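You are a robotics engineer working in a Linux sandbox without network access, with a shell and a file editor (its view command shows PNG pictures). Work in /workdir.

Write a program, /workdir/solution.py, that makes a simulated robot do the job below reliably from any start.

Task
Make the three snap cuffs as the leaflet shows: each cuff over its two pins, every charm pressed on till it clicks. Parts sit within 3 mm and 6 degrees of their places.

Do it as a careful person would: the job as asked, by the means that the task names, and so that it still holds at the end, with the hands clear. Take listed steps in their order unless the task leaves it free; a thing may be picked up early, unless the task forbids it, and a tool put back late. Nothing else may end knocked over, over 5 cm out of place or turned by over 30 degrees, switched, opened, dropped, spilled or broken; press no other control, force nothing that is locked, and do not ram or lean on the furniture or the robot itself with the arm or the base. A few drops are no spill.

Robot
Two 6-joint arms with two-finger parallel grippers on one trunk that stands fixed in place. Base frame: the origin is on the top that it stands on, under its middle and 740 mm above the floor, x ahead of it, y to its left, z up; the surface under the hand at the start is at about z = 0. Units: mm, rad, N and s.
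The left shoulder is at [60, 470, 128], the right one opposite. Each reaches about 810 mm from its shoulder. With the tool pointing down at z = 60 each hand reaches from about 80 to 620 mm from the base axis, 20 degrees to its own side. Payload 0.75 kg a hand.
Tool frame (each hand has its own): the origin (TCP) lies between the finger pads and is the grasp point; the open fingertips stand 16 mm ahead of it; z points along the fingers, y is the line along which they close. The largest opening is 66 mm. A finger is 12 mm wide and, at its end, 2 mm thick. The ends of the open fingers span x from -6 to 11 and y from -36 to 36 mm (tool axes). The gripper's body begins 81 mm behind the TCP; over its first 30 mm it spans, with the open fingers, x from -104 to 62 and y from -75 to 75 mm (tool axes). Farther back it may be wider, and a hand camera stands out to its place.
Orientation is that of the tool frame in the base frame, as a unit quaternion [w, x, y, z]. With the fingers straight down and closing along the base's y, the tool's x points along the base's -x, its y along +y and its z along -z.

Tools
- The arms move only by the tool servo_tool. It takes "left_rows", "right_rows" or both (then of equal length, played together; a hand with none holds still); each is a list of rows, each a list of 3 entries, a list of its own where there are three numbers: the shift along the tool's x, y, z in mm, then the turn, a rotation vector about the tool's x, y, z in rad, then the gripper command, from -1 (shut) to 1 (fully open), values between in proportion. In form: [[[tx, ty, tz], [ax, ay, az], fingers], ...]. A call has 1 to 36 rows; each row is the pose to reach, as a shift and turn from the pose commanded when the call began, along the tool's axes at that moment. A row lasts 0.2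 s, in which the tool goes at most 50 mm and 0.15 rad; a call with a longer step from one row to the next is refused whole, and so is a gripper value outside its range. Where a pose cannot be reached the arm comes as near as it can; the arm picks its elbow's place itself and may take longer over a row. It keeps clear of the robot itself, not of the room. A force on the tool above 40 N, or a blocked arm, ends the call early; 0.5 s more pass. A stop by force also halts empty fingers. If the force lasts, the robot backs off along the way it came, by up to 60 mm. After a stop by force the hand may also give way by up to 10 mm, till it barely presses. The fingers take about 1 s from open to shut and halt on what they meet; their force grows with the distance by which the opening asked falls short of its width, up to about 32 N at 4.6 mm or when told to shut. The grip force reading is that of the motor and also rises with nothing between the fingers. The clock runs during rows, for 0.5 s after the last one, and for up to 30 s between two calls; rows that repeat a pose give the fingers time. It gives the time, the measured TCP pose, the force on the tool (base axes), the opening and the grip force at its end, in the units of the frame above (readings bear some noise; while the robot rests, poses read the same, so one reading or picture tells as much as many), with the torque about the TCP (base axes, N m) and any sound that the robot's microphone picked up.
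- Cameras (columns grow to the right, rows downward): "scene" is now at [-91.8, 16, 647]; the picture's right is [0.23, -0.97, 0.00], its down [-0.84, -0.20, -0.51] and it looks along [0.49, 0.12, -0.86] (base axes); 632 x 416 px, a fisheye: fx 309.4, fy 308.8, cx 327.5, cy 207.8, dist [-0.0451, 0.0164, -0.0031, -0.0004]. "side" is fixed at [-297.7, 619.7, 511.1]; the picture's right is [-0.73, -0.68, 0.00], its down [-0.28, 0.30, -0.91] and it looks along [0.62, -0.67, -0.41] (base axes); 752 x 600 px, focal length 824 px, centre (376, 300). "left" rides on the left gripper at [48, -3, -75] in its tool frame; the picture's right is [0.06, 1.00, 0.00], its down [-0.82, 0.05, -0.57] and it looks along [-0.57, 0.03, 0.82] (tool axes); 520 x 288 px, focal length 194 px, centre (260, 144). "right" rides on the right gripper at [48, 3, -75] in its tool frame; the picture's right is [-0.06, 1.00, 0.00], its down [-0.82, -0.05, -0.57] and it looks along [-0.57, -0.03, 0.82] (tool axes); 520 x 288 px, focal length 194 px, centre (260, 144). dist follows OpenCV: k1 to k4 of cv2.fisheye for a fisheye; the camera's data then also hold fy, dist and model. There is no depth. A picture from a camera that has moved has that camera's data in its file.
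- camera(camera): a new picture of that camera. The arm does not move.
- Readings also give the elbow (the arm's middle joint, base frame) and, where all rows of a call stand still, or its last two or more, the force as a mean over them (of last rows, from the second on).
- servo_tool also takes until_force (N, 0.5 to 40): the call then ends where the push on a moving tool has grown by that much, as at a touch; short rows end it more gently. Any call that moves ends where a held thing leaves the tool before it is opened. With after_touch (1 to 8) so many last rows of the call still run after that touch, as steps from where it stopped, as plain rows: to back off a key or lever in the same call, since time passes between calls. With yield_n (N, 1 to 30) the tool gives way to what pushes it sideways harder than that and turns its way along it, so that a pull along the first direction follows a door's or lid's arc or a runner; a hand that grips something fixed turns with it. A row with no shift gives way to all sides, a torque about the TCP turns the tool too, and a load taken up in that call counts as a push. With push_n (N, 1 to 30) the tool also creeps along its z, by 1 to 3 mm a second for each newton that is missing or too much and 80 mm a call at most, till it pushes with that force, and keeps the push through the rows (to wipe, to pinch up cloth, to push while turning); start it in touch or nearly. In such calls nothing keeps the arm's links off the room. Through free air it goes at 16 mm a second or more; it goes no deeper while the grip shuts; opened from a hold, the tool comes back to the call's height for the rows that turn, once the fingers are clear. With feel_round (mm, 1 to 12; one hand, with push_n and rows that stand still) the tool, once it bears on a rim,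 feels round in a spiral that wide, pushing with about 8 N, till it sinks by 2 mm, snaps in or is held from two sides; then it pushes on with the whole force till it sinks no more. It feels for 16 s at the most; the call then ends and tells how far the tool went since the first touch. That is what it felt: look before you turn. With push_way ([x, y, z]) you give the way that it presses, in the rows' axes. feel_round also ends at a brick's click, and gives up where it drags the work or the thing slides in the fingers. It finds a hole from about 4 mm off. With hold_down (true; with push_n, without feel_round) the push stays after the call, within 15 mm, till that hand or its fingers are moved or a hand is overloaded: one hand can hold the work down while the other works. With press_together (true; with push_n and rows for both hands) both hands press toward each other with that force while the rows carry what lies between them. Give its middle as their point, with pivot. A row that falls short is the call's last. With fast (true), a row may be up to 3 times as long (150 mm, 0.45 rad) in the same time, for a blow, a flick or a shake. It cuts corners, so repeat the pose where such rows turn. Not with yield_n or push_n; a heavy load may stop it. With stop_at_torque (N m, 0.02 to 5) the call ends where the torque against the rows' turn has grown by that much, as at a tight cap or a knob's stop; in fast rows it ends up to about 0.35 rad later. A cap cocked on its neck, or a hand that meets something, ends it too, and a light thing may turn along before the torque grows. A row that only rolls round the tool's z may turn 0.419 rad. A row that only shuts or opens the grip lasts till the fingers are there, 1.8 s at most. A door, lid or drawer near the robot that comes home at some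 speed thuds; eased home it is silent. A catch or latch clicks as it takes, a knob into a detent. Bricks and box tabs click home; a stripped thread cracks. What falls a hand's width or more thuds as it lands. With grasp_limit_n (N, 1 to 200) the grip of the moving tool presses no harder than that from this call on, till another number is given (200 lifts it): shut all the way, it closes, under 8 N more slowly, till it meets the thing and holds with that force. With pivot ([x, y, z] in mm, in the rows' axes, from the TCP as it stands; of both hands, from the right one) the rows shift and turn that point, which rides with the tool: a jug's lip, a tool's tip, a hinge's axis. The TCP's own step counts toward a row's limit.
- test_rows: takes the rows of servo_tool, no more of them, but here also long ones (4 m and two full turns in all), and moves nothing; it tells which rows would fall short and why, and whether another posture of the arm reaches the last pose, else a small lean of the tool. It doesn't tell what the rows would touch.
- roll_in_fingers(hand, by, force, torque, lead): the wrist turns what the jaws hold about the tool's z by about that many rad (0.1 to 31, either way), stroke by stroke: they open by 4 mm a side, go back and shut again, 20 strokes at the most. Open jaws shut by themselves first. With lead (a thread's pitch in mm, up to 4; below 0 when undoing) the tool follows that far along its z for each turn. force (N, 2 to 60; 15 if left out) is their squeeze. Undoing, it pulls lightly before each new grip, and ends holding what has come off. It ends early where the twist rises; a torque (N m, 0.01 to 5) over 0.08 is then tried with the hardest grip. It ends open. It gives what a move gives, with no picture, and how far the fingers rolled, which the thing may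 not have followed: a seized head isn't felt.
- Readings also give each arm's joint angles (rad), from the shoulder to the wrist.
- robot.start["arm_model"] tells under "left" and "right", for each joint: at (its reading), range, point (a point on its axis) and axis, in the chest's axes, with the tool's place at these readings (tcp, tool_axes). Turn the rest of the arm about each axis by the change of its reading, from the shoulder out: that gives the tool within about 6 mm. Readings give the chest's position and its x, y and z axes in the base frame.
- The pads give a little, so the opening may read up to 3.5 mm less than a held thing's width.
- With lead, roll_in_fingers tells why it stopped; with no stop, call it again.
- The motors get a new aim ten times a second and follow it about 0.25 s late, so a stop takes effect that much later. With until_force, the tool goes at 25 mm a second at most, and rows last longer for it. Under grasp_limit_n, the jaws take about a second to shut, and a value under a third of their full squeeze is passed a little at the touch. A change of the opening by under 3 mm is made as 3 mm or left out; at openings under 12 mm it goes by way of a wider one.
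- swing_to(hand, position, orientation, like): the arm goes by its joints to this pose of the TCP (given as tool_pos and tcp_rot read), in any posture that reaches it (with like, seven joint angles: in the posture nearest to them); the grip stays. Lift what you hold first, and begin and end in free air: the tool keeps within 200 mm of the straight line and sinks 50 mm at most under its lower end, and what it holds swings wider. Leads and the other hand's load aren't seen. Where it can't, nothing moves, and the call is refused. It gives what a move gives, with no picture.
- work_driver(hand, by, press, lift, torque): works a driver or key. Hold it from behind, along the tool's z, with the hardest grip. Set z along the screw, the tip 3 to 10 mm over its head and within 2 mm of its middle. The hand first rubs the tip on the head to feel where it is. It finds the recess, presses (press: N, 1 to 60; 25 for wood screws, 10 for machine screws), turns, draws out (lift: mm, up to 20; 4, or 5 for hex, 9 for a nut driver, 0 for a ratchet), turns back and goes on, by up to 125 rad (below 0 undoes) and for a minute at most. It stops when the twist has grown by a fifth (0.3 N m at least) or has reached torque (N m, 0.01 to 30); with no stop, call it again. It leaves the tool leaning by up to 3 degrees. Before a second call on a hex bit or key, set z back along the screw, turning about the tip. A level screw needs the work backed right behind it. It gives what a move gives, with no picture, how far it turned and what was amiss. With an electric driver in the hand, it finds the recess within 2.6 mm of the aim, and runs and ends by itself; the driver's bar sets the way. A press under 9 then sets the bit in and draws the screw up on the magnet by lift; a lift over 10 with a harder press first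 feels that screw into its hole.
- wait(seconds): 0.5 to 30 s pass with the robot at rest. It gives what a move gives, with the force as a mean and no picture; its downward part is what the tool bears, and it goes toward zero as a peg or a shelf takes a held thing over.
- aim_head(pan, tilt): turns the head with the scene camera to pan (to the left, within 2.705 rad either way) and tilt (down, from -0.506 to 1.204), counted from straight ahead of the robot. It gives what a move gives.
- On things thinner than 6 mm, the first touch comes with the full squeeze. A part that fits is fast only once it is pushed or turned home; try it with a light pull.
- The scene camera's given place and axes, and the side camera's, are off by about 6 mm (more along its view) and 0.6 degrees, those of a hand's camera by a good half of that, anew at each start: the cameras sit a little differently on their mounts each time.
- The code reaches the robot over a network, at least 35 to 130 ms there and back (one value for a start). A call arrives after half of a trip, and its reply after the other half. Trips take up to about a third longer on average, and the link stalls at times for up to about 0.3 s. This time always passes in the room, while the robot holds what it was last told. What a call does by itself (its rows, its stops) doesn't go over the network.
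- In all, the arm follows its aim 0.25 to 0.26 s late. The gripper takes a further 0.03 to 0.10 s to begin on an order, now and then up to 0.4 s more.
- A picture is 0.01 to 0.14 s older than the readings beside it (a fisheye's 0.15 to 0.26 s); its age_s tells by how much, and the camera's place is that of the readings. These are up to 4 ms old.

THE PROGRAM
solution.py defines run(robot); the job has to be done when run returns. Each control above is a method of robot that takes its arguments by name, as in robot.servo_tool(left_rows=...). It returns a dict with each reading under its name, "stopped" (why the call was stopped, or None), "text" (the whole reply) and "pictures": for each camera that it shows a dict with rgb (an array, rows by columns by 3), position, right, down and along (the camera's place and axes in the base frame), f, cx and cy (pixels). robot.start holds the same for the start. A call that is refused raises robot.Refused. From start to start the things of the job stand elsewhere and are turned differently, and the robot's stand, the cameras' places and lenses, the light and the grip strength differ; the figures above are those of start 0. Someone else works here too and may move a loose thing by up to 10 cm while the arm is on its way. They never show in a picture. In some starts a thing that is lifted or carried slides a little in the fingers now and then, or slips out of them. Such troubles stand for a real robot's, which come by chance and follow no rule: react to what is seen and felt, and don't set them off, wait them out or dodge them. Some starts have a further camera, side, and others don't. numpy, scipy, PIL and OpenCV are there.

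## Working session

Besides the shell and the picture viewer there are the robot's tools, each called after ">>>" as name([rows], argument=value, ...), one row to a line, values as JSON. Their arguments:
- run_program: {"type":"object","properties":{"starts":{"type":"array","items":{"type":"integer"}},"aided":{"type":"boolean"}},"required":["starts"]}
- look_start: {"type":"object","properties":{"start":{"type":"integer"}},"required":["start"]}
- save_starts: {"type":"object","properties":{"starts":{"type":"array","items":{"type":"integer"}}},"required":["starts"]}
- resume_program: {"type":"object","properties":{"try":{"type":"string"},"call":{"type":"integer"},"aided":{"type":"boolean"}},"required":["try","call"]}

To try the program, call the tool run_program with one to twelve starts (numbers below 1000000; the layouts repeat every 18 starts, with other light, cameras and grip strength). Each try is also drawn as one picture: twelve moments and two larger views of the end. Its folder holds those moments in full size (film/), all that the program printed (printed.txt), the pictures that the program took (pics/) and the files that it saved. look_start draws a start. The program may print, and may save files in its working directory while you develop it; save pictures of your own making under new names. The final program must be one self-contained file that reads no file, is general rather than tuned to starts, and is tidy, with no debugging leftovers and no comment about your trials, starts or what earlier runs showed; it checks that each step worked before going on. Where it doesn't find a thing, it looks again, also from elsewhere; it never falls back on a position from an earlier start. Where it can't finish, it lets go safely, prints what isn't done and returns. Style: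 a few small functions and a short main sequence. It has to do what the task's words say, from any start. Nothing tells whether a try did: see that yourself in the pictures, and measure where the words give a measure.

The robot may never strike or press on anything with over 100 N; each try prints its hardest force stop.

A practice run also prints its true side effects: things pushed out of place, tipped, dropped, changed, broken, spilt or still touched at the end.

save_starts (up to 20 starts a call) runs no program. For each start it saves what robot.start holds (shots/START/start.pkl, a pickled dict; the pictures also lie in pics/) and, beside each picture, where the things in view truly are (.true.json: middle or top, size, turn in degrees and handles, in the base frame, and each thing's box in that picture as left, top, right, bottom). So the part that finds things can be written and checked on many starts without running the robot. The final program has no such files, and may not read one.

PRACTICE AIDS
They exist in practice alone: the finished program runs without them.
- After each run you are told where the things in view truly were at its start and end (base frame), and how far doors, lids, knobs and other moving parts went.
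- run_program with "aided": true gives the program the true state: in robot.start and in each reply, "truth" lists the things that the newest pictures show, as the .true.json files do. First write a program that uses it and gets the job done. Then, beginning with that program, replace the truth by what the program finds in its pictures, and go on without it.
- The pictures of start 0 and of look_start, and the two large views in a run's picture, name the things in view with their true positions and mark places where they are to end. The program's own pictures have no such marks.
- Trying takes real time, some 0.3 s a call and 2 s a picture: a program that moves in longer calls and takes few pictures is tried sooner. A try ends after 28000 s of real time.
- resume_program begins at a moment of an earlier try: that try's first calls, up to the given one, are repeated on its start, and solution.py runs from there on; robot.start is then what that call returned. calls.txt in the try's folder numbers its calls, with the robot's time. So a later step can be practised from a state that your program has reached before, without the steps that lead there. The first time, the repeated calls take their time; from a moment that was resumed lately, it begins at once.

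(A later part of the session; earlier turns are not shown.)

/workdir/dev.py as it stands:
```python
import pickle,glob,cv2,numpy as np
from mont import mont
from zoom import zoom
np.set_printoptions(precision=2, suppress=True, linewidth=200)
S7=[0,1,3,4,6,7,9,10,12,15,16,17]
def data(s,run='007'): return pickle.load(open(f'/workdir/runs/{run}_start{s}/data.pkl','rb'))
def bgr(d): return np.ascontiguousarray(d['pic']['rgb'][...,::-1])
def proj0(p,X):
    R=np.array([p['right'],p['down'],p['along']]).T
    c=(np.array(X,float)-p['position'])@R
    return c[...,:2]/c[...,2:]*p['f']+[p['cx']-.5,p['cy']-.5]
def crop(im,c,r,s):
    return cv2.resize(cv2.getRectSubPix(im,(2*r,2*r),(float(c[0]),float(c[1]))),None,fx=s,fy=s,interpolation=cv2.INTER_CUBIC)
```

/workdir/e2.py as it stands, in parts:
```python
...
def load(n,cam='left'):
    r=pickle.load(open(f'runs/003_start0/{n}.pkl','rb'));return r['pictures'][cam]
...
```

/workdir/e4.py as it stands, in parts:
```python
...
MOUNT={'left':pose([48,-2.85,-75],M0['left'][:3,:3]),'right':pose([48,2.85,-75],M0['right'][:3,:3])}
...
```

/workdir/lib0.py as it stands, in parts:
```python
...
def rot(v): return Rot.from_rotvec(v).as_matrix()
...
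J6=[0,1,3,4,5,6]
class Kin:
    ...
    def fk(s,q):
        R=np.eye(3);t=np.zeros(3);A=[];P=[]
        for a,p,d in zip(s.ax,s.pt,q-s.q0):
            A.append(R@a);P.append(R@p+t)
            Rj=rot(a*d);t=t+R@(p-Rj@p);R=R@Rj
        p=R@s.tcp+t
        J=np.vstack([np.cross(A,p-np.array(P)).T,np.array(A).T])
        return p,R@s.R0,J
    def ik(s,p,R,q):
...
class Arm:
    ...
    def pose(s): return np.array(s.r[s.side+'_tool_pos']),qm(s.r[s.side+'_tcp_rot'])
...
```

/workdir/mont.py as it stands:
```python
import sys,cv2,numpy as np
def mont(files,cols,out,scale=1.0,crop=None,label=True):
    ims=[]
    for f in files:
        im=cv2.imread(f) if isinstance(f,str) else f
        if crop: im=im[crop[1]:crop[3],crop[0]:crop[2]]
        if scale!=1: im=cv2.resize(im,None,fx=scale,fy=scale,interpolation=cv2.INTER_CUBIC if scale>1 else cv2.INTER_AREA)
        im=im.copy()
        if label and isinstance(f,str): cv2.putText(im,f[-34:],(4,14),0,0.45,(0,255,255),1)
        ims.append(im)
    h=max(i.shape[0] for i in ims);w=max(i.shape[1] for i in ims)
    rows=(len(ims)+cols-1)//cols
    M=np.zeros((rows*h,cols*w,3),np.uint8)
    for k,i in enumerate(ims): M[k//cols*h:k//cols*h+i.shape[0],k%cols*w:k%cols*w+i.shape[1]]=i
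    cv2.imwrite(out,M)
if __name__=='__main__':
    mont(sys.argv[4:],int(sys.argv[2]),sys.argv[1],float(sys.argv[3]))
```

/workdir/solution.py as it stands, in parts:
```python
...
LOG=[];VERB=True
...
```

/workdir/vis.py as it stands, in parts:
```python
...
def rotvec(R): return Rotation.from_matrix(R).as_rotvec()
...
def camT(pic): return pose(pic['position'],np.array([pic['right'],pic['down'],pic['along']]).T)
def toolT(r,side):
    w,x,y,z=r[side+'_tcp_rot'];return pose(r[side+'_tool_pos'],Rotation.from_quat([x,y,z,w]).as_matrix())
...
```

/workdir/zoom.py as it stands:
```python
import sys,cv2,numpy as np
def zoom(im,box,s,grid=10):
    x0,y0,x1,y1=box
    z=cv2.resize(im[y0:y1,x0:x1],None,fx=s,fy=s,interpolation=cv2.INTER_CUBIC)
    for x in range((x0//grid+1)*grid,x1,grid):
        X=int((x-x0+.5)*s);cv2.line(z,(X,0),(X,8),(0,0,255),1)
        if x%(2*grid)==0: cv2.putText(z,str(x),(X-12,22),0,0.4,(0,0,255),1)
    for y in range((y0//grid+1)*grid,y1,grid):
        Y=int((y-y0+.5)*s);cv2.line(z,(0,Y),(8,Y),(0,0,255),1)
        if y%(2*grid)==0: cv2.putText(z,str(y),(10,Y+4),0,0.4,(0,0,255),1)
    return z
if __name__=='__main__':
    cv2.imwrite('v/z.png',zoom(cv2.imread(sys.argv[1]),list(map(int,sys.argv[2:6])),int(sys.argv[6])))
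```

View /workdir/v/a.png

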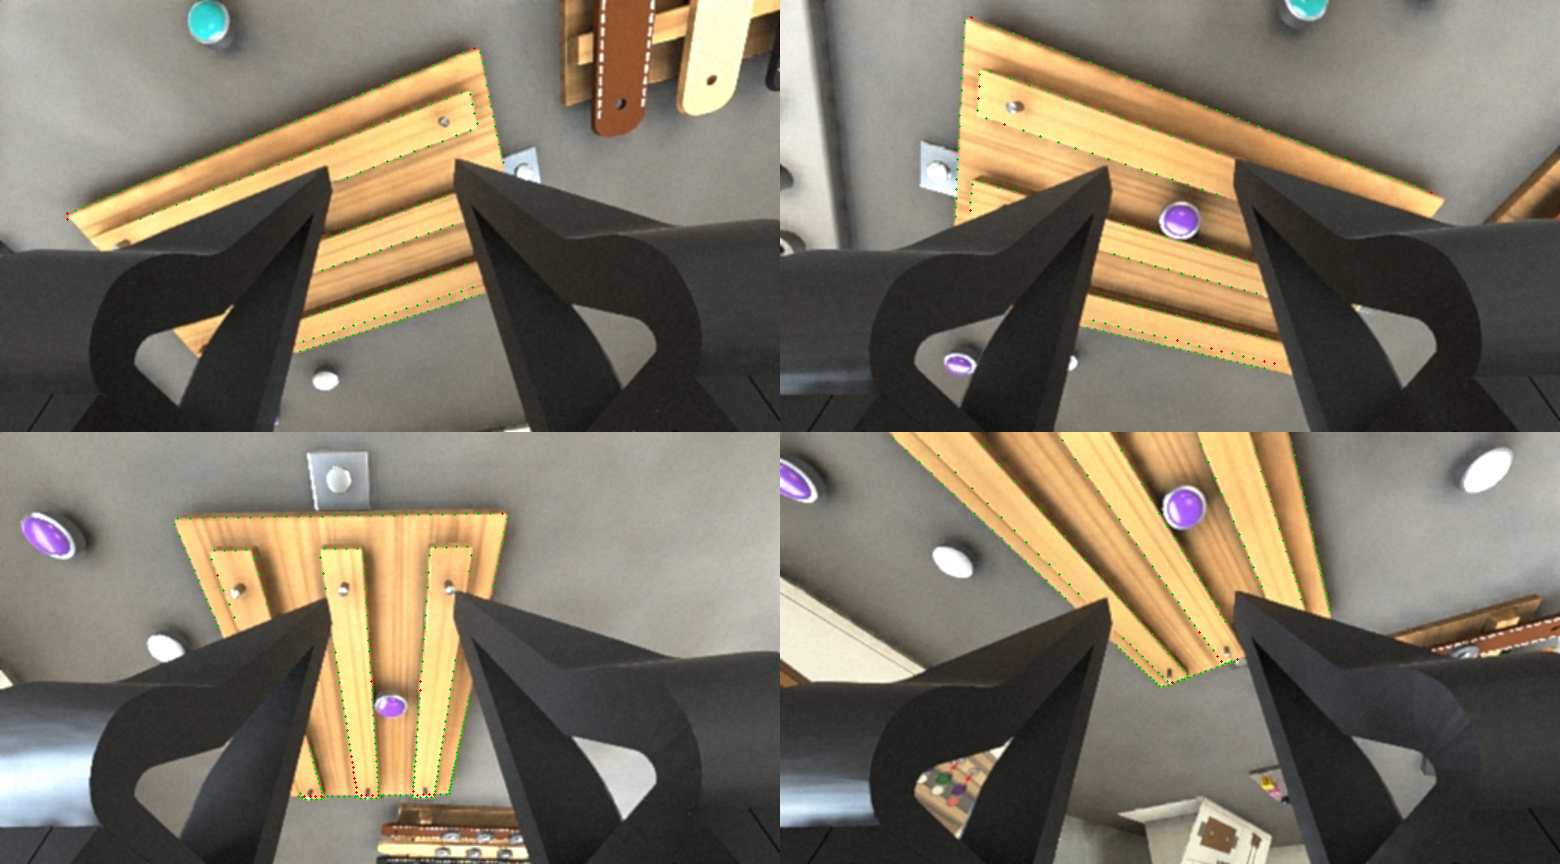

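```bash
cd /workdir; cat > e6.py <<'E'
from e5 import *
from lib0 import Kin,J6
from scipy.optimize import least_squares
res=pickle.load(open('jig7.pkl','rb'));mounts=pickle.load(open('mounts7.pkl','rb'))
res=[r for r in res if (r['fit'][1]*(abs(r['fit'][0])<.7)).sum()/r['fit'][1].sum()>.85]
starts={s:data(s)['start'] for s in S7}
for r in res:
    r['k']=k=Kin(starts[r['s']],r['side']);r['T']=T=camT(r['pic'])@inv(MOUNT[r['side']])
    r['q']=k.ik(T[:3,3],T[:3,:3],np.array(r['r'][r['side']+'_joint angles'])[J6]);r['Jac']=k.fk(r['q'])[2]
    r['TJ']=inv(r['J'])@T   # true tool in jig frame
pickle.dump(res,open('jig7b.pkl','wb'))
for s in (0,1,3):
    R=[r for r in res if r['s']==s];Jm=pose([*np.mean([r['J'][:2,3] for r in R],0),0],rot([0,0,np.mean([rotvec(r['J'][:3,:3])[2] for r in R])]))
    print(s,Jm[:3,3],rotvec(Jm[:3,:3]))
    for r in R:
        Tt=Jm@r['TJ'];e=np.r_[Tt[:3,3]-r['T'][:3,3],rotvec(Tt[:3,:3]@r['T'][:3,:3].T)]
        print(r['side'][0],e[:3],np.degrees(e[3:]),'dq',np.round(np.linalg.solve(r['Jac'],e)*1000).astype(int),'q',r['q'])
E
python e6.py
```

```text
0 [305.99 -13.17   0.  ] [ 0.  0. -0.]
r [-2.01 -1.04  3.27] [ 1.58  0.51 -1.02] dq [ -7 -41  68  20 -46  -9] q [1.   0.8  0.76 0.44 1.85 1.07]
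r [-2.46 -0.5   2.03] [ 1.56  0.38 -0.94] dq [ -3 -35  59  19 -48   4] q [1.12 0.8  0.84 0.16 1.52 1.45]
r [-2.98 -2.39  0.49] [ 1.73 -0.01 -1.02] dq [ -4 -35  58  17 -50   4] q [1.07 0.62 1.23 0.11 1.47 0.71]
r [-2.64 -1.72  1.77] [ 1.61  0.66 -1.03] dq [ -9 -22  27  27 -23  -2] q [ 1.01  0.35  1.64 -0.01  1.17 -0.56]
r [-2.98 -3.44  1.91] [ 1.88  0.37 -0.74] dq [ -6 -33  51  21 -44   2] q [ 1.08  0.46  1.39 -0.02  1.13  0.04]
r [-2.13 -2.89  0.85] [ 1.69  1.04 -0.32] dq [ -8 -39  61  29 -40  12] q [ 1.16  0.77  0.81 -0.35  1.6  -1.46]
r [-4.56 -1.53 -0.05] [ 1.79  0.2  -0.77] dq [ -1 -31  45  19 -40   7] q [1.1  0.3  1.37 0.08 1.65 0.57]
l [ 2.59 -1.94  1.44] [ 1.43 -0.33  0.86] dq [  2  29 -61  -9  37  38] q [1.   0.79 0.78 0.45 1.83 1.06]
l [ 2.41 -1.54  1.93] [ 0.91 -0.74  0.85] dq [  4  11 -27 -16  21  26] q [1.07 0.6  1.24 0.12 1.45 0.7 ]
l [ 2.14 -2.46  2.29] [ 0.83 -0.29  1.05] dq [  2  23 -52 -11  35  28] q [1.12 0.78 0.87 0.17 1.51 1.45]
l [ 2.97 -2.11  2.44] [ 0.9  -0.59  0.87] dq [  5  12 -27 -18  23  27] q [ 1.01  0.35  1.65 -0.    1.17 -0.56]
l [ 2.12 -2.3   2.43] [ 0.63 -0.24  1.  ] dq [  3  13 -31 -14  25  25] q [ 1.08  0.46  1.39 -0.01  1.12  0.03]
l [ 2.91 -1.83  3.29] [-0.35 -0.9   1.21] dq [  0  11 -29 -11  13  18] q [ 1.16  0.76  0.82 -0.35  1.59 -1.46]
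1 [305.47 -15.12   0.  ] [ 0.    0.   -0.01]
r [-4.72  2.43  2.72] [4.96 0.26 1.42] dq [ -4 -63 110  30 -93 -78] q [1.   0.79 0.79 0.44 1.83 1.06]
r [-4.84  3.54  2.69] [3.69 0.07 2.31] dq [  0 -48  82  30 -84 -56] q [1.11 0.78 0.86 0.16 1.51 1.45]
r [-5.57  2.26  0.73] [3.87 0.42 2.13] dq [ -1 -41  67  33 -76 -56] q [1.07 0.61 1.24 0.11 1.46 0.7 ]
r [-5.6   2.72  2.  ] [2.71 0.67 2.27] dq [ -1 -26  32  37 -41 -55] q [ 1.01  0.35  1.64 -0.01  1.18 -0.56]
r [-5.35  1.2   3.37] [ 2.76 -0.16  2.46] dq [  0 -36  53  30 -61 -51] q [ 1.08  0.45  1.39 -0.02  1.12  0.04]
r [-5.44  0.91  0.19] [1.54 1.84 3.26] dq [ -3 -41  65  38 -54 -45] q [ 1.16  0.75  0.84 -0.35  1.58 -1.45]
r [-8.11  3.09 -0.08] [3.87 0.64 2.55] dq [  5 -39  54  33 -66 -49] q [1.1  0.3  1.37 0.08 1.64 0.57]
l [-2.01 -9.88 -9.09] [ 1.66 -4.74 -1.04] dq [ 41  30 -53 -79  -8  22] q [1.   0.78 0.78 0.45 1.84 1.06]
l [ 1.79 -9.7  -4.16] [ 1.51 -5.01 -2.85] dq [ 44  26 -40 -90  -7  19] q [1.06 0.6  1.25 0.12 1.45 0.7 ]
l [ -0.93 -12.37  -4.66] [ 1.36 -5.06 -1.74] dq [ 44  43 -75 -90  10  23] q [1.11 0.78 0.88 0.17 1.5  1.45]
l [  3.67 -10.57   0.09] [ 1.78 -4.09 -3.74] dq [ 42  25 -40 -84   3  12] q [ 1.    0.34  1.66 -0.    1.17 -0.57]
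l [ -0.25 -11.2    0.  ] [ 1.16 -4.7  -3.07] dq [ 42  20 -29 -87 -11  12] q [ 1.08  0.45  1.4  -0.01  1.12  0.04]
l [  0.68 -14.97   5.05] [ 1.21 -4.84 -2.05] dq [ 40  48 -85 -86  23  -3] q [ 1.16  0.75  0.84 -0.35  1.58 -1.45]
l [  2.84 -10.32  -4.1 ] [ 1.42 -5.33 -1.92] dq [ 49  25 -32 -90 -17  24] q [1.09 0.29 1.39 0.09 1.63 0.56]
3 [310.69 -10.72   0.  ] [ 0.    0.   -0.02]
r [ 8.17 -4.07  2.31] [-0.11  0.93  0.67] dq [-19  22 -44   9  42 -15] q [1.   0.79 0.78 0.45 1.84 1.07]
r [ 8.58 -4.58  0.27] [-0.86  0.85  0.47] dq [-20  20 -37   5  42 -22] q [1.12 0.8  0.87 0.17 1.5  1.45]
r [ 6.96 24.76  0.6 ] [-0.49  0.94  0.3 ] dq [   8  103 -180    9   92   10] q [1.07 0.6  1.24 0.12 1.46 0.7 ]
r [ 5.38 -5.55  0.9 ] [-1.07  1.5   0.22] dq [-23  11 -21  13  39 -32] q [ 1.01  0.35  1.64 -0.    1.17 -0.56]
r [ 6.97 -6.46 -0.51] [-1.09  0.68  0.27] dq [-20   6 -11   7  27 -28] q [ 1.08  0.45  1.39 -0.01  1.12  0.03]
r [ 8.56 -7.6  -0.36] [-1.5   1.56 -0.3 ] dq [-25  19 -36  13  42 -36] q [ 1.16  0.76  0.82 -0.35  1.6  -1.45]
r [ 5.65 -4.77  1.07] [-0.44  1.26  0.48] dq [-23   6 -10  11  23 -31] q [1.1  0.3  1.37 0.08 1.64 0.57]
l [ 5.91 27.12 13.88] [-4.36  4.44 -0.98] dq [ -67 -134  228   73  -69 -130] q [1.   0.8  0.76 0.45 1.84 1.07]
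l [3.03 0.01 8.38] [-3.53  4.63  0.22] dq [-44 -12  -1  94   6 -67] q [1.06 0.6  1.25 0.11 1.45 0.7 ]
l [ 3.44 27.55 10.54] [-3.45  4.74 -0.82] dq [ -63 -142  239  101  -99 -103] q [1.12 0.79 0.86 0.16 1.51 1.46]
l [ 4.21 -0.29  5.94] [-3.09  4.13  0.83] dq [-50  -5 -15  97  12 -75] q [ 1.01  0.34  1.65 -0.    1.17 -0.56]
l [3.93 1.57 6.5 ] [-2.68  4.41  0.24] dq [-46  -8  -9 107  12 -73] q [ 1.08  0.45  1.4  -0.01  1.11  0.04]
l [2.71 3.93 0.19] [-2.54  5.14 -1.  ] dq [-41 -26  24  98 -22 -55] q [ 1.15  0.77  0.81 -0.35  1.6  -1.46]
l [3.1  1.14 6.23] [-3.34  4.87 -0.6 ] dq [-52  -9  -4  91   5 -73] q [1.1  0.29 1.38 0.09 1.63 0.57]
```

```bash
cd /workdir; cat > e7.py <<'E'
from e5 import *
from scipy.optimize import least_squares
res=pickle.load(open('jig7b.pkl','rb'))
def tipT(T): return T@pose([3,0,16])
def fit(R,verbose=False):
    def errs(v):
        J=pose([v[0],v[1],0],rot([0,0,v[2]]));out=[]
        for r in R:
            a=v[3:14] if r['side']=='left' else v[14:25]
            p,Rm,Jac=r['k'].fk(r['q']);lever=Jac[2]/500
            dq=a[:6]+np.r_[0,a[9]*lever[1],a[10]*lever[2],0,0,0]
            p,Rm,_=r['k'].fk(r['q']+dq)
            T=tipT(pose(p,Rm))@pose([0,0,0],rot(a[6:9]));Tt=tipT(J@r['TJ'])
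            out.append(np.r_[Tt[:3,3]-T[:3,3],rotvec(Tt[:3,:3]@T[:3,:3].T)])
        return np.array(out)
    sg=np.r_[np.ones(6)*.05,.006,.006,.006,.02,.02]
    f=lambda v:np.r_[(errs(v)/[.4,.4,.4,.003,.003,.003]).ravel(),v[3:]/np.r_[sg,sg]]
    v=np.r_[R[0]['J0'][:2,3],np.zeros(23)]
    v=least_squares(f,v,loss='soft_l1',x_scale=np.r_[1,1,np.ones(23)*.003]).x
    v=least_squares(f,v,loss='cauchy',f_scale=2,x_scale=np.r_[1,1,np.ones(23)*.003]).x
    return v,errs(v)
E=[];out={}
for s in S7:
    R=[r for r in res if r['s']==s];v,e=fit(R);E.append(e);out[s]=v
    print(s,v[:2],R[0]['J0'][:2,3],np.round(v[2]*1000),'L',np.round(v[3:14]*1000).astype(int),'R',np.round(v[14:]*1000).astype(int),np.median(abs(e[:,:3]),0),np.degrees(np.median(abs(e[:,3:]),0)))
    if s==1:
        for r,x in zip(R,e): print('    ',r['side'][0],x[:3],np.degrees(x[3:]))
pickle.dump(out,open('cal7.pkl','wb'))
E
time python e7.py
```

```text
0 [306.62  -7.39] [304.  -2.] 5.0 L [ -4  -9   6 -12   8  27  -2   2   0  -3   7] R [ -1  -2   4  22 -20  -1  -1  -5   0   6  -8] [0.32 0.32 0.34] [0.06 0.1  0.05]
1 [310.07  -6.33] [316.  -8.] 3.0 L [ 27  18 -10 -89 -19  13   3  -1   0  11  -8] R [ -1  10 -10  32 -36 -64  -5  -2  -1   9  -6] [0.28 0.37 0.48] [0.09 0.16 0.05]
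     r [0.16 0.45 0.2 ] [ 0.01  0.18 -0.02]
     r [ 0.35  1.46 -0.49] [-0.09  0.07 -0.06]
     r [ 0.   -0.33 -0.26] [ 0.01 -0.12 -0.  ]
     r [-0.34  0.31  1.01] [-0.33  0.22  0.05]
     r [-0.17 -0.41  0.26] [-0.09 -0.12 -0.01]
     r [ 0.58 -0.01  0.46] [-0.08  0.3  -0.06]
     r [-1.12  0.22 -0.54] [ 0.08 -0.24  0.06]
     l [-0.31 -0.63  0.52] [-0.44  0.15  0.06]
     l [-0.06 -0.04 -0.27] [ 0.12 -0.15  0.03]
     l [ 0.24 -1.84 -0.71] [0.15 0.05 0.07]
     l [0.06 0.3  1.73] [ 0.23  0.16 -0.04]
     l [-0.04  1.12  0.55] [ 0.   -0.14 -0.05]
     l [ 1.07 -0.07  0.19] [ 0.27  0.19 -0.01]
     l [-1.81 -1.04 -0.44] [ 0.03 -0.33  0.09]
3 [304.14 -13.96] [316. -26.] -8.0 L [-27 -11   5  96   4 -35   2   2   0   0   9] R [-13 -18  17   7  22 -32  -2  -4   0 -10   5] [0.27 0.28 0.32] [0.12 0.09 0.06]
4 [305.45  -9.06] [312.  -8.] 1.0 L [ -2   4  -6   0  11 -36   0   2   1   4  -4] R [ -5  -8  -2  28 -11  79  -1  -1   0  -2  -4] [0.37 0.21 0.22] [0.1  0.14 0.06]
6 [306.91  -9.7 ] [312.  -8.] -4.0 L [ 21   9 -16 -48  -9  -3   2  -3   1   4  -7] R [ 15  26 -20 -37 -13 -30   2   0  -1  17 -22] [0.29 0.61 0.5 ] [0.09 0.17 0.03]
7 [302.5   -9.12] [304.   0.] -3.0 L [ 0 -4  4 -8 23  0 -1 -1  0 -3  3] R [-11  -5   3  27  17  50  -5  -2   1  -4   0] [0.32 0.34 0.23] [0.06 0.08 0.05]
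9 [306.34  -8.92] [310. -20.] -4.0 L [ 28  18  -5 -77  -9  94   1  -2   0  13  -3] R [ -1   6  -1   4 -15  -5  -5  -5  -1   8 -11] [0.17 0.47 0.51] [0.09 0.15 0.03]
10 [300.71  -9.02] [298.  -8.] -5.0 L [ 24   4   0 -69  11 -17  -2   5   1   2  -8] R [ -3   4  -5   9  27 -49   1   0  -2   7  -5] [0.27 0.38 0.25] [0.07 0.06 0.06]
12 [306.47 -12.48] [296. -12.] -12.0 L [-2 13 -8 23 -9 60 -1 -2 -1 12 -2] R [-8 -8 11 -8 15 40 -2 -1  0 -4  3] [0.22 0.28 0.5 ] [0.07 0.07 0.06]
15 [310.11  -9.31] [288. -14.] -1.0 L [ -5  -3   0  13 -23 -38   0  -1   0   2   0] R [-33   7  -6  73   8  29   4  -3   0   7   7] [0.22 0.06 0.2 ] [0.11 0.09 0.06]
16 [254.04 -58.12] [258. -62.] 3.0 L [-13 -12  12  12   7   6  -1  -1   0  -5  -3] R [  1 -10   8  24 -10  18  -2   3   0  -4   4] [0.31 0.33 0.26] [0.15 0.08 0.05]
17 [303.58 -12.7 ] [310.  -8.] -13.0 L [ 24   8  -7 -27 -26 -33   2  -1   1   8 -10] R [  1  -1  -8 -22  24  17  -1  -1  -1  -2  -8] [0.37 0.25 0.2 ] [0.1  0.16 0.03]
real	0m36.202s
user	0m36.136s
sys	0m0.048s
```

```bash
cd /workdir; cat > t.py <<'E'
from e5 import *
from lib0 import J6
res=pickle.load(open('jig7b.pkl','rb'))
A=[];B=[];C=[]
for r in res:
    T=toolT(r['r'],r['side']);qj=np.array(r['r'][r['side']+'_joint angles'])[J6];qt=r['k'].ik(T[:3,3],T[:3,:3],qj)
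    A.append(r['q']-qj);B.append(qt-qj);C.append(r['q']-qt)
for X in (A,B,C): print(np.mean(X,0)*1000,np.std(X,0)*1000)
print(r['r'][r['side']+'_tcp_rot'],r['r'][r['side']+'_tool_pos'],r['r'][r['side']+'_joint angles'],r['pic'])
print(r['r']['text'])
print(r['r'].keys())
E
python t.py
```

```text
[ 0.13 -0.32 -0.02 -0.12  0.37  0.12] [1.14 2.47 4.58 0.93 3.26 1.57]
[ 0.04  0.01  0.08 -0.15  0.09  0.02] [0.66 1.06 1.63 1.08 1.52 1.17]
[ 0.09 -0.33 -0.1   0.03  0.28  0.09] [1.05 2.63 4.99 1.16 3.59 1.79]
[-0.086, 0.261, 0.961, 0.032] [230.9, 99.4, 173.0] [1.098, 0.286, 0.0, 1.384, 0.086, 1.635, 0.565] {'position': array([200.1, 113.3, 254.8]), 'right': array([0.46, 0.89, 0.03]), 'down': array([ 0.8 , -0.42,  0.42]), 'along': array([ 0.38, -0.17, -0.91]), 'f': 193.5, 'cx': 260.0, 'cy': 144.0, 'age_s': 0.031}
clock: 128.7
left_tool_pos: [230.9, 99.4, 173.0]
left_tcp_rot: [-0.086, 0.261, 0.961, 0.032]
left_force: [7.6, -15.4, 3.0]
left_mean force: [7.58, -15.99, 3.67]
left_ft_torque: [0.3, 0.05, -0.04]
left_width: 42.4
left_grip_force: 0.0
left_joint angles: [1.098, 0.286, 0.0, 1.384, 0.086, 1.635, 0.565]
left_elbow: [124.8, 344.1, 399.0]
right_tool_pos: [329.8, -470.8, 279.8]
right_tcp_rot: [0.002, 0.0, 1.0, 0.006]
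right_force: [-1.1, 0.6, 0.1]
right_mean force: [-1.67, 0.19, -0.25]
right_ft_torque: [-0.04, -0.05, -0.04]
right_width: 43.2
right_grip_force: 0.1
right_joint angles: [-0.012, -0.284, 0.0, 1.7, 0.012, 1.723, -0.01]
right_elbow: [33.1, -470.1, 433.1]
left joints allow a turn about the tool's z of: [3.491, -2.443]
chest position: [0.0, -0.3, 128.0]
chest axes: [[1.0, 0.0, 0.0], [0.0, 1.0, 0.0], [0.0, 0.0, 1.0]]
head pan, tilt: [0.0, 1.051]
dict_keys(['stopped', 'text', 'clock', 'left_tool_pos', 'left_tcp_rot', 'left_force', 'left_mean force', 'left_ft_torque', 'left_width', 'left_grip_force', 'left_joint angles', 'left_elbow', 'right_tool_pos', 'right_tcp_rot', 'right_force', 'right_mean force', 'right_ft_torque', 'right_width', 'right_grip_force', 'right_joint angles', 'right_elbow', "left joints allow a turn about the tool's z of", 'chest position', 'chest axes', 'head pan, tilt'])
```

```bash
cd /workdir; cat > t.py <<'E'
exec(open('e7.py').read().split('E=[];out')[0])
from lib0 import J6
for mode in ('cam','tcp','joints'):
    for r in res:
        qj=np.array(r['r'][r['side']+'_joint angles'])[J6]
        T=toolT(r['r'],r['side']) if mode=='tcp' else r['T']
        r['q']=qj if mode=='joints' else r['k'].ik(T[:3,3],T[:3,:3],qj)
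    E=np.concatenate([fit([r for r in res if r['s']==s])[1] for s in (0,4,7,10,12,17)])
    print(mode,np.median(abs(E[:,:3]),0),np.percentile(abs(E[:,:3]),85,axis=0),np.degrees(np.median(abs(E[:,3:]),0)))
print(repr(res[0]['pic']['right'].tolist()))
E
time python t.py
```

```text
cam [0.32 0.28 0.24] [0.62 0.8  0.78] [0.07 0.09 0.05]
tcp [0.29 0.31 0.27] [0.73 0.7  0.67] [0.07 0.11 0.05]
joints [0.29 0.33 0.33] [0.77 0.9  0.87] [0.07 0.1  0.05]
[0.059, 0.9978, -0.0305]
real	0m56.155s
user	0m55.889s
sys	0m0.105s
```

```bash
cd /workdir; python - <<'E'
from dev import *
ims=[]
for s in (0,3,9):
    d=[x for x in data(s)['data'] if x['tag']=='cuff']
    ims+= [cv2.resize(bgr(d[0])[:230,130:390],None,fx=2,fy=2,interpolation=cv2.INTER_CUBIC),cv2.resize(bgr(d[-1])[:230,130:390],None,fx=2,fy=2,interpolation=cv2.INTER_CUBIC)]
mont(ims[::2]+ims[1::2],3,'v/a.png')
E
```

```text
(no output)
```

View /workdir/v/a.png

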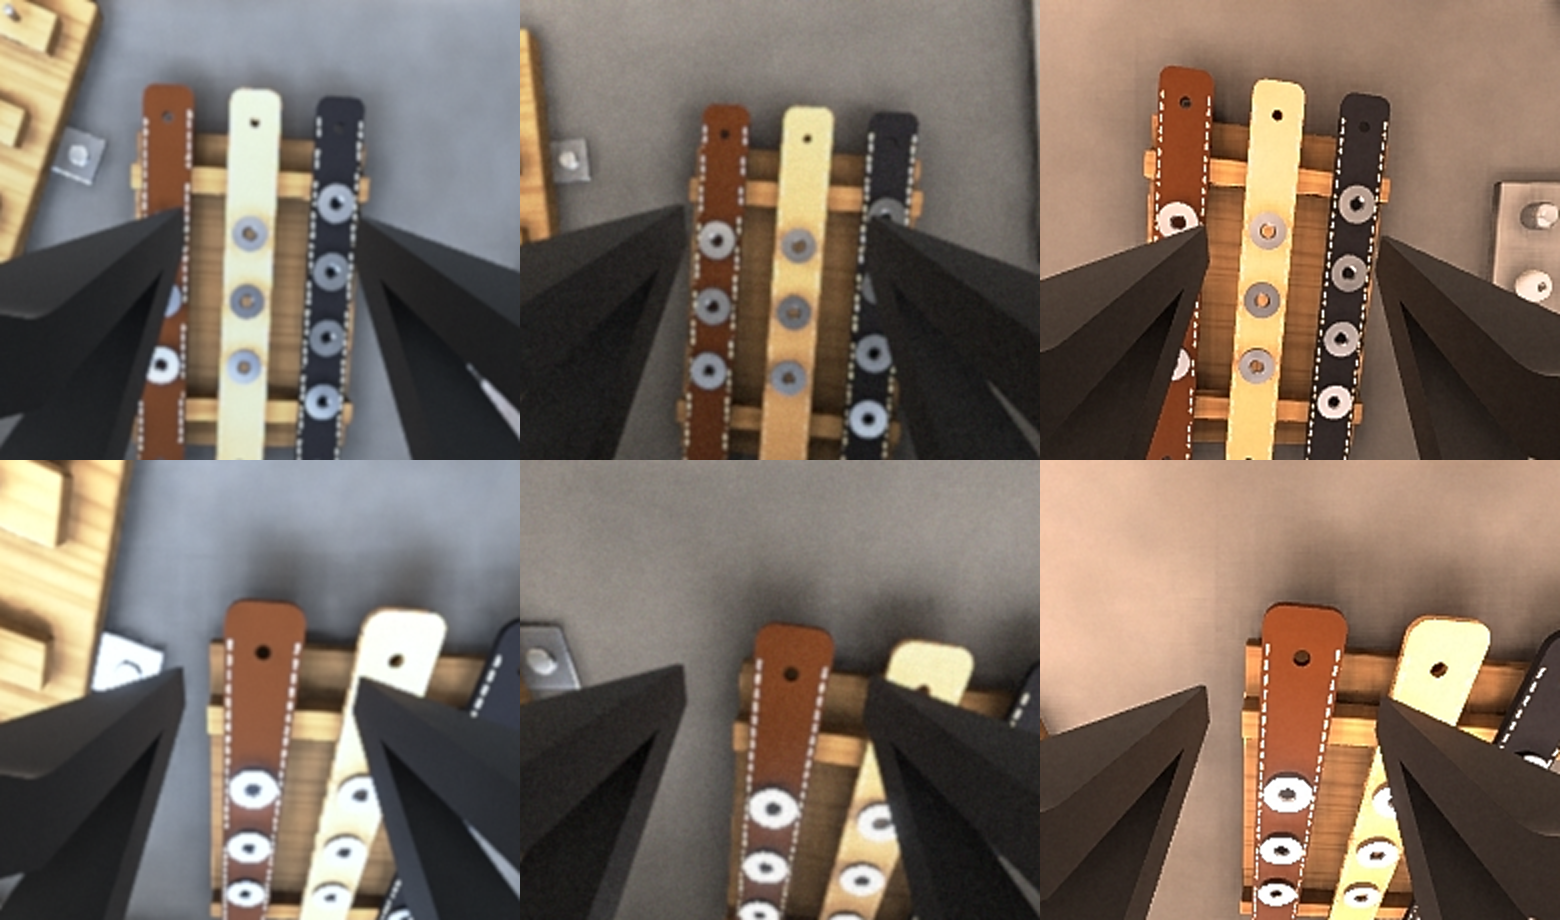

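```bash
cd /workdir; mkdir -p src; cat > src/a_base.py <<'E'
import cv2
import numpy as np
from numpy.linalg import inv, norm
from scipy.spatial.transform import Rotation

# ---------------------------------------------------------------- geometry (mm, rad)

def rot(v):
    return Rotation.from_rotvec(v).as_matrix()


def rotvec(R):
    return Rotation.from_matrix(R[:3, :3]).as_rotvec()


def unit(v):
    return np.asarray(v, float) / (norm(v, axis=-1, keepdims=True) + 1e-12)


def pose(p=(0, 0, 0), R=np.eye(3)):
    T = np.eye(4)
    T[:3, :3], T[:3, 3] = R[:3, :3], p
    return T


def nudge(x):
    return pose(x[:3], rot(x[3:6]))


def apply(T, X):
    return np.asarray(X, float) @ T[:3, :3].T + T[:3, 3]


def shifted(T, d):
    return pose(T[:3, 3] + d, T)


def gap(A, B):
    """Shift and turn from pose A to pose B, in base axes."""
    return np.r_[B[:3, 3] - A[:3, 3], rotvec(B[:3, :3] @ A[:3, :3].T)]


def heading(T):
    return np.arctan2(T[1, 0], T[0, 0])


def downward(yaw, lean=0.0):
    """Fingers down, turned by yaw about the vertical and leaning toward the camera's side (degrees)."""
    return rot([0, 0, np.radians(yaw)]) @ rot([0, np.radians(lean), 0]) @ np.diag([-1.0, 1, -1])


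UP = np.array([0, 0, 1.0])
TIP = pose([3, 0, 16])
JOINTS = [0, 1, 3, 4, 5, 6]
E
cat > src/b_arm.py <<'E'


class Chain:
    """Kinematics of one arm, from its joint angles to the point between its fingertips."""

    def __init__(self, start, side):
        model, chest = start["arm_model"][side], np.array(start["chest position"])
        self.zero, self.range = np.array(model["at"])[JOINTS], np.array(model["range"])[JOINTS]
        self.points, self.axes = np.array(model["point"])[JOINTS] + chest, unit(np.array(model["axis"])[JOINTS])
        self.tip = pose(model["tcp"] + chest, rot(rotvec(np.array(model["tool_axes"]).T))) @ TIP

    def forward(self, q):
        T, axes, points = np.eye(4), [], []
        for axis, point, R in zip(self.axes, self.points, rot(self.axes * (q - self.zero)[:, None])):
            axes.append(T[:3, :3] @ axis)
            points.append(apply(T, point))
            T = T @ pose(point - R @ point, R)
        T = T @ self.tip
        return T, np.vstack([np.cross(axes, T[:3, 3] - points).T, np.transpose(axes)])

    def solve(self, goal, q):
        """Joint angles for a pose, sought from q on; None where there are none."""
        weight = np.array([1, 1, 1, 200, 200, 200])
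        for _ in range(40):
            T, J = self.forward(q)
            miss, J = gap(T, goal) * weight, J * weight[:, None]
            if norm(miss) < 0.02:
                return q
            step = np.linalg.solve(J.T @ J + 4 * np.eye(6), J.T @ miss)
            q = q + step * min(1, 0.4 / abs(step).max())
        return None


class Hand:
    def __init__(self, robot, side):
        self.robot, self.side, self.chain = robot, side, Chain(robot.start, side)
        self.reply, self.width = robot.start, 66.0
        self.errors = np.zeros(11)
        self.aim = self.read_pose()
        self.lead = np.outer([-1, 1], [3, 16, 4, 6, 8, 5]) * 1e-3

    def read(self, name):
        return np.array(self.reply[f"{self.side}_{name}"])

    def joints(self):
        return self.read("joint angles")[JOINTS]

    def read_pose(self):
        w, x, y, z = self.read("tcp_rot")
        return pose(self.read("tool_pos"), Rotation.from_quat([x, y, z, w]).as_matrix()) @ TIP

    def corrected(self, q, read, errors):
        T, J = self.chain.forward(q)
        sag = np.r_[0, errors[9:] * J[2, 1:3] / 500, 0, 0, 0]
        return self.chain.forward(q + errors[:6] + sag)[0] @ inv(T) @ read @ pose(R=rot(errors[6:9]))

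    def pose(self):
        return self.corrected(self.joints(), self.read_pose(), self.errors)

    def joints_for(self, goal):
        q = self.joints()
        now = self.pose()
        fix = inv(now) @ self.chain.forward(q + self.errors[:6])[0]
        q = self.chain.solve(goal @ fix, q + self.errors[:6])
        return None if q is None else q - self.errors[:6]

    def rows(self, aims, speed=35):
        rows, last = [], self.aim
        for aim in aims:
            d = gap(last, aim)
            n = int(max(1, np.ceil(norm(d[:3]) / speed), np.ceil(norm(d[3:]) / 0.12)))
            for t in np.arange(1, n + 1) / n:
                T = TIP @ inv(self.aim) @ pose(last[:3, 3] + t * d[:3], rot(t * d[3:]) @ last[:3, :3]) @ inv(TIP)
                rows.append([T[:3, 3].tolist(), rotvec(T).tolist(), self.width / 33 - 1])
            last = aim
        return rows

    def send(self, aims, speed=35, **options):
        self.reply = self.robot.servo_tool(**{self.side + "_rows": self.rows(aims, speed)}, **options)
        self.aim = aims[-1]
        if options or self.reply["stopped"] or "out of reach" in self.reply["text"]:
            self.aim = self.chain.forward(self.joints() + self.lead.mean(0))[0]

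    def move(self, goal, speed=35, hold=2):
        start, q = self.joints(), self.joints_for(goal)
        way = np.sign(q - start) * (abs(q - start) > TOL)
        rest = self.lead.mean(0)
        lead = np.choose(way.astype(int) + 1, [self.lead[0], rest, self.lead[1]])
        self.send([self.chain.forward(q + lead)[0]] * (hold + 1) + [self.chain.forward(q + rest)[0]], speed)
        left = self.joints_for(goal) - self.joints()
        far = abs(q - start).max() > 0.15
        for i, sign in enumerate((-1, 1)):
            self.lead[i] += left * ((way == sign) | far) * GAIN
        LOG.append(dict(q0=start, q=q, lead=lead, rest=rest, left=left, clock=self.reply["clock"]))
        return gap(self.pose(), goal)
TOL=0.0012;GAIN=.8;LOG=[]
E
cat > src/x1.py <<'E'
import pickle
def run(robot):
    np.set_printoptions(precision=1, suppress=True, linewidth=200)
    L,R=Hand(robot,'left'),Hand(robot,'right');rng=np.random.default_rng(1)
    L.move(pose([330,470,280],downward(0)));E=[];LOG.clear()
    for k in range(14):
        p=np.array([rng.uniform(250,350),rng.uniform(-70,50),60]);O=downward(rng.choice([0,0,90,45]),rng.choice([0,10,25]))
        R.move(pose(p+[rng.uniform(-50,50),-150,80],O));R.move(pose(p+[0,0,40],O));e=[]
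        for z in (15,15,15,15,5,5,0):
            e.append(R.move(pose(p+[0,0,z],O)))
        E.append(e)
    E=np.array(E);E[...,3:]*=1000
    print(np.sqrt((E**2).mean(0)));print(R.lead*1000)
    pickle.dump(LOG,open('log.pkl','wb'))
E
cat src/a_base.py src/b_arm.py src/x1.py > solution.py
```

```text
(no output)
```

>>> run_program(starts=[0,3])

```text
start 0: the program crashed; ended at 94 s after 56 calls; force stops 0; side effects: none; picture: runs/008_start0/film.png
truly, at the start (base frame, mm): brown leather cuff middle [356.0, 185.0, 20.0], turned 19.0 degrees; black leather cuff middle [328.0, 265.0, 20.0], turned 19.0 degrees; beige leather cuff middle [342.0, 225.0, 20.0], turned 19.0 degrees; teal snap charm middle [324.0, 4.0, 19.0], turned 10.0 degrees; yellow snap charm middle [164.0, -53.0, 7.0], turned -123.0 degrees; teal snap charm middle [438.0, -206.0, 7.0], turned -95.0 degrees; red snap charm middle [348.0, -277.0, 15.0], turned -75.0 degrees; white snap charm middle [299.0, -130.0, 13.0], turned -133.0 degrees; white snap charm middle [157.0, -115.0, 7.0], turned 87.0 degrees; red snap charm middle [183.0, 37.0, 7.0], turned -165.0 degrees; purple snap charm middle [281.0, 15.0, 19.0], turned 57.0 degrees; green snap charm middle [458.0, -375.0, 7.0], turned 90.0 degrees; purple snap charm middle [321.0, -405.0, 7.0], turned -180.0 degrees; charm board middle [279.0, -251.0, 7.0], turned -96.0 degrees; cuff leaflet middle [576.0, 95.0, 133.0], turned -89.0 degrees; cuff rest middle [342.0, 225.0, 8.0], turned -71.0 degrees
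truly, at the end (base frame, mm): brown leather cuff middle [356.0, 185.0, 20.0], turned 19.0 degrees; black leather cuff middle [328.0, 265.0, 20.0], turned 19.0 degrees; beige leather cuff middle [342.0, 225.0, 20.0], turned 19.0 degrees; teal snap charm middle [324.0, 4.0, 19.0], turned 10.0 degrees; yellow snap charm middle [164.0, -53.0, 7.0], turned -123.0 degrees; teal snap charm middle [438.0, -206.0, 7.0], turned -95.0 degrees; red snap charm middle [348.0, -277.0, 15.0], turned -75.0 degrees; white snap charm middle [299.0, -130.0, 13.0], turned -133.0 degrees; white snap charm middle [157.0, -115.0, 7.0], turned 87.0 degrees; red snap charm middle [183.0, 37.0, 7.0], turned -165.0 degrees; purple snap charm middle [281.0, 15.0, 19.0], turned 57.0 degrees; green snap charm middle [458.0, -375.0, 7.0], turned 90.0 degrees; purple snap charm middle [321.0, -405.0, 7.0], turned -180.0 degrees; charm board middle [279.0, -251.0, 7.0], turned -96.0 degrees; pink letter bead middle [367.0, 426.0, 15.0], turned -90.0 degrees; blue letter bead middle [291.0, 426.0, 15.0], turned -90.0 degrees
Traceback (most recent call last):
  File "solution.py", line 158, in run
    R.move(pose(p+[rng.uniform(-50,50),-150,80],O));R.move(pose(p+[0,0,40],O));e=[]
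                                                    ~~~~~~^^^^^^^^^^^^^^^^^^^^
  File "solution.py", line 140, in move
    way = np.sign(q - start) * (abs(q - start) > TOL)
                  ~~^~~~~~~
TypeError: unsupported operand type(s) for -: 'NoneType' and 'float'

start 3: the program crashed; ended at 92 s after 56 calls; force stops 0; side effects: none; picture: runs/008_start3/film.png
truly, at the start (base frame, mm): brown leather cuff middle [393.0, 197.0, 20.0], turned -9.0 degrees; black leather cuff middle [406.0, 280.0, 20.0], turned -9.0 degrees; beige leather cuff middle [399.0, 239.0, 20.0], turned -9.0 degrees; teal snap charm middle [462.0, -96.0, 7.0], turned -110.0 degrees; yellow snap charm middle [409.0, -184.0, 7.0], turned -25.0 degrees; teal snap charm middle [404.0, -363.0, 8.0], turned 107.0 degrees; red snap charm middle [201.0, 24.0, 7.0], turned -82.0 degrees; white snap charm middle [186.0, -216.0, 7.0], turned 124.0 degrees; white snap charm middle [292.0, -321.0, 15.0], turned -128.0 degrees; red snap charm middle [68.0, -162.0, 7.0], turned -33.0 degrees; purple snap charm middle [213.0, -129.0, 7.0], turned 84.0 degrees; green snap charm middle [387.0, -288.0, 15.0], turned -128.0 degrees; purple snap charm middle [467.0, -221.0, 7.0], turned -122.0 degrees; charm board middle [327.0, -291.0, 7.0], turned -99.0 degrees; cuff rest middle [399.0, 239.0, 8.0], turned -99.0 degrees; cuff leaflet middle [615.0, -91.0, 133.0], turned -94.0 degrees
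truly, at the end (base frame, mm): brown leather cuff middle [393.0, 197.0, 20.0], turned -9.0 degrees; black leather cuff middle [406.0, 280.0, 20.0], turned -9.0 degrees; beige leather cuff middle [399.0, 239.0, 20.0], turned -9.0 degrees; teal snap charm middle [462.0, -96.0, 7.0], turned -110.0 degrees; yellow snap charm middle [409.0, -184.0, 7.0], turned -25.0 degrees; teal snap charm middle [404.0, -363.0, 8.0], turned 107.0 degrees; red snap charm middle [201.0, 24.0, 7.0], turned -82.0 degrees; white snap charm middle [186.0, -216.0, 7.0], turned 124.0 degrees; white snap charm middle [292.0, -321.0, 15.0], turned -128.0 degrees; red snap charm middle [68.0, -162.0, 7.0], turned -33.0 degrees; purple snap charm middle [213.0, -129.0, 7.0], turned 84.0 degrees; green snap charm middle [387.0, -288.0, 15.0], turned -128.0 degrees; purple snap charm middle [467.0, -221.0, 7.0], turned -122.0 degrees; charm board middle [327.0, -291.0, 7.0], turned -99.0 degrees; white round bead middle [329.0, 464.0, 15.0], turned 90.0 degrees; black round bead middle [329.0, 502.0, 15.0], turned 90.0 degrees
Traceback (most recent call last):
  File "solution.py", line 158, in run
    R.move(pose(p+[rng.uniform(-50,50),-150,80],O));R.move(pose(p+[0,0,40],O));e=[]
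                                                    ~~~~~~^^^^^^^^^^^^^^^^^^^^
  File "solution.py", line 140, in move
    way = np.sign(q - start) * (abs(q - start) > TOL)
                  ~~^~~~~~~
TypeError: unsupported operand type(s) for -: 'NoneType' and 'float'
```

```bash
cd /workdir; sed -i 's/rng.uniform(-70,50),60\]);O=downward(rng.choice(\[0,0,90,45\]),rng.choice(\[0,10,25\]))/rng.uniform(-70,30),60]);O=downward(rng.choice([0,0,90,45]),rng.choice([0,-10]))/' src/x1.py; cat src/a_base.py src/b_arm.py src/x1.py > solution.py
```

```text
(no output)
```

>>> run_program(starts=[3])

```text
start 3: the program ran to its end; ended at 207 s after 127 calls; force stops 0; side effects: none; picture: runs/009_start3/film.png
truly, at the start (base frame, mm): brown leather cuff middle [393.0, 197.0, 20.0], turned -9.0 degrees; black leather cuff middle [406.0, 280.0, 20.0], turned -9.0 degrees; beige leather cuff middle [399.0, 239.0, 20.0], turned -9.0 degrees; teal snap charm middle [462.0, -96.0, 7.0], turned -110.0 degrees; yellow snap charm middle [409.0, -184.0, 7.0], turned -25.0 degrees; teal snap charm middle [404.0, -363.0, 8.0], turned 107.0 degrees; red snap charm middle [201.0, 24.0, 7.0], turned -82.0 degrees; white snap charm middle [186.0, -216.0, 7.0], turned 124.0 degrees; white snap charm middle [292.0, -321.0, 15.0], turned -128.0 degrees; red snap charm middle [68.0, -162.0, 7.0], turned -33.0 degrees; purple snap charm middle [213.0, -129.0, 7.0], turned 84.0 degrees; green snap charm middle [387.0, -288.0, 15.0], turned -128.0 degrees; purple snap charm middle [467.0, -221.0, 7.0], turned -122.0 degrees; charm board middle [327.0, -291.0, 7.0], turned -99.0 degrees; cuff rest middle [399.0, 239.0, 8.0], turned -99.0 degrees; cuff leaflet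 middle [615.0, -91.0, 133.0], turned -94.0 degrees
truly, at the end (base frame, mm): brown leather cuff middle [393.0, 197.0, 20.0], turned -9.0 degrees; black leather cuff middle [406.0, 280.0, 20.0], turned -9.0 degrees; beige leather cuff middle [399.0, 239.0, 20.0], turned -9.0 degrees; teal snap charm middle [462.0, -96.0, 7.0], turned -110.0 degrees; yellow snap charm middle [409.0, -184.0, 7.0], turned -25.0 degrees; teal snap charm middle [404.0, -363.0, 8.0], turned 107.0 degrees; red snap charm middle [201.0, 24.0, 7.0], turned -82.0 degrees; white snap charm middle [186.0, -216.0, 7.0], turned 124.0 degrees; white snap charm middle [292.0, -321.0, 15.0], turned -128.0 degrees; red snap charm middle [68.0, -162.0, 7.0], turned -33.0 degrees; purple snap charm middle [213.0, -129.0, 7.0], turned 84.0 degrees; green snap charm middle [387.0, -288.0, 15.0], turned -128.0 degrees; purple snap charm middle [467.0, -221.0, 7.0], turned -122.0 degrees; cuff rest middle [399.0, 239.0, 8.0], turned -99.0 degrees; white round bead middle [329.0, 464.0, 15.0], turned 90.0 degrees; black round bead middle [329.0, 502.0, 15.0], turned 90.0 degrees
[[1.  1.4 4.  8.4 3.3 3.5]
 [1.5 0.8 3.7 5.6 1.9 3.3]
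 [0.8 0.9 2.3 4.  2.9 3.7]
 [0.7 0.8 1.7 3.8 2.6 3.5]
 [0.9 1.  1.9 4.6 3.3 3.1]
 [1.1 1.8 3.2 7.4 4.5 3.5]
 [0.8 1.3 2.  3.8 2.4 2.7]]
[[  0.1 -38.3 -12.1   4.8  -7.2  -0.2]
 [  3.8   3.3  14.7   6.5   6.4   0.8]]
```

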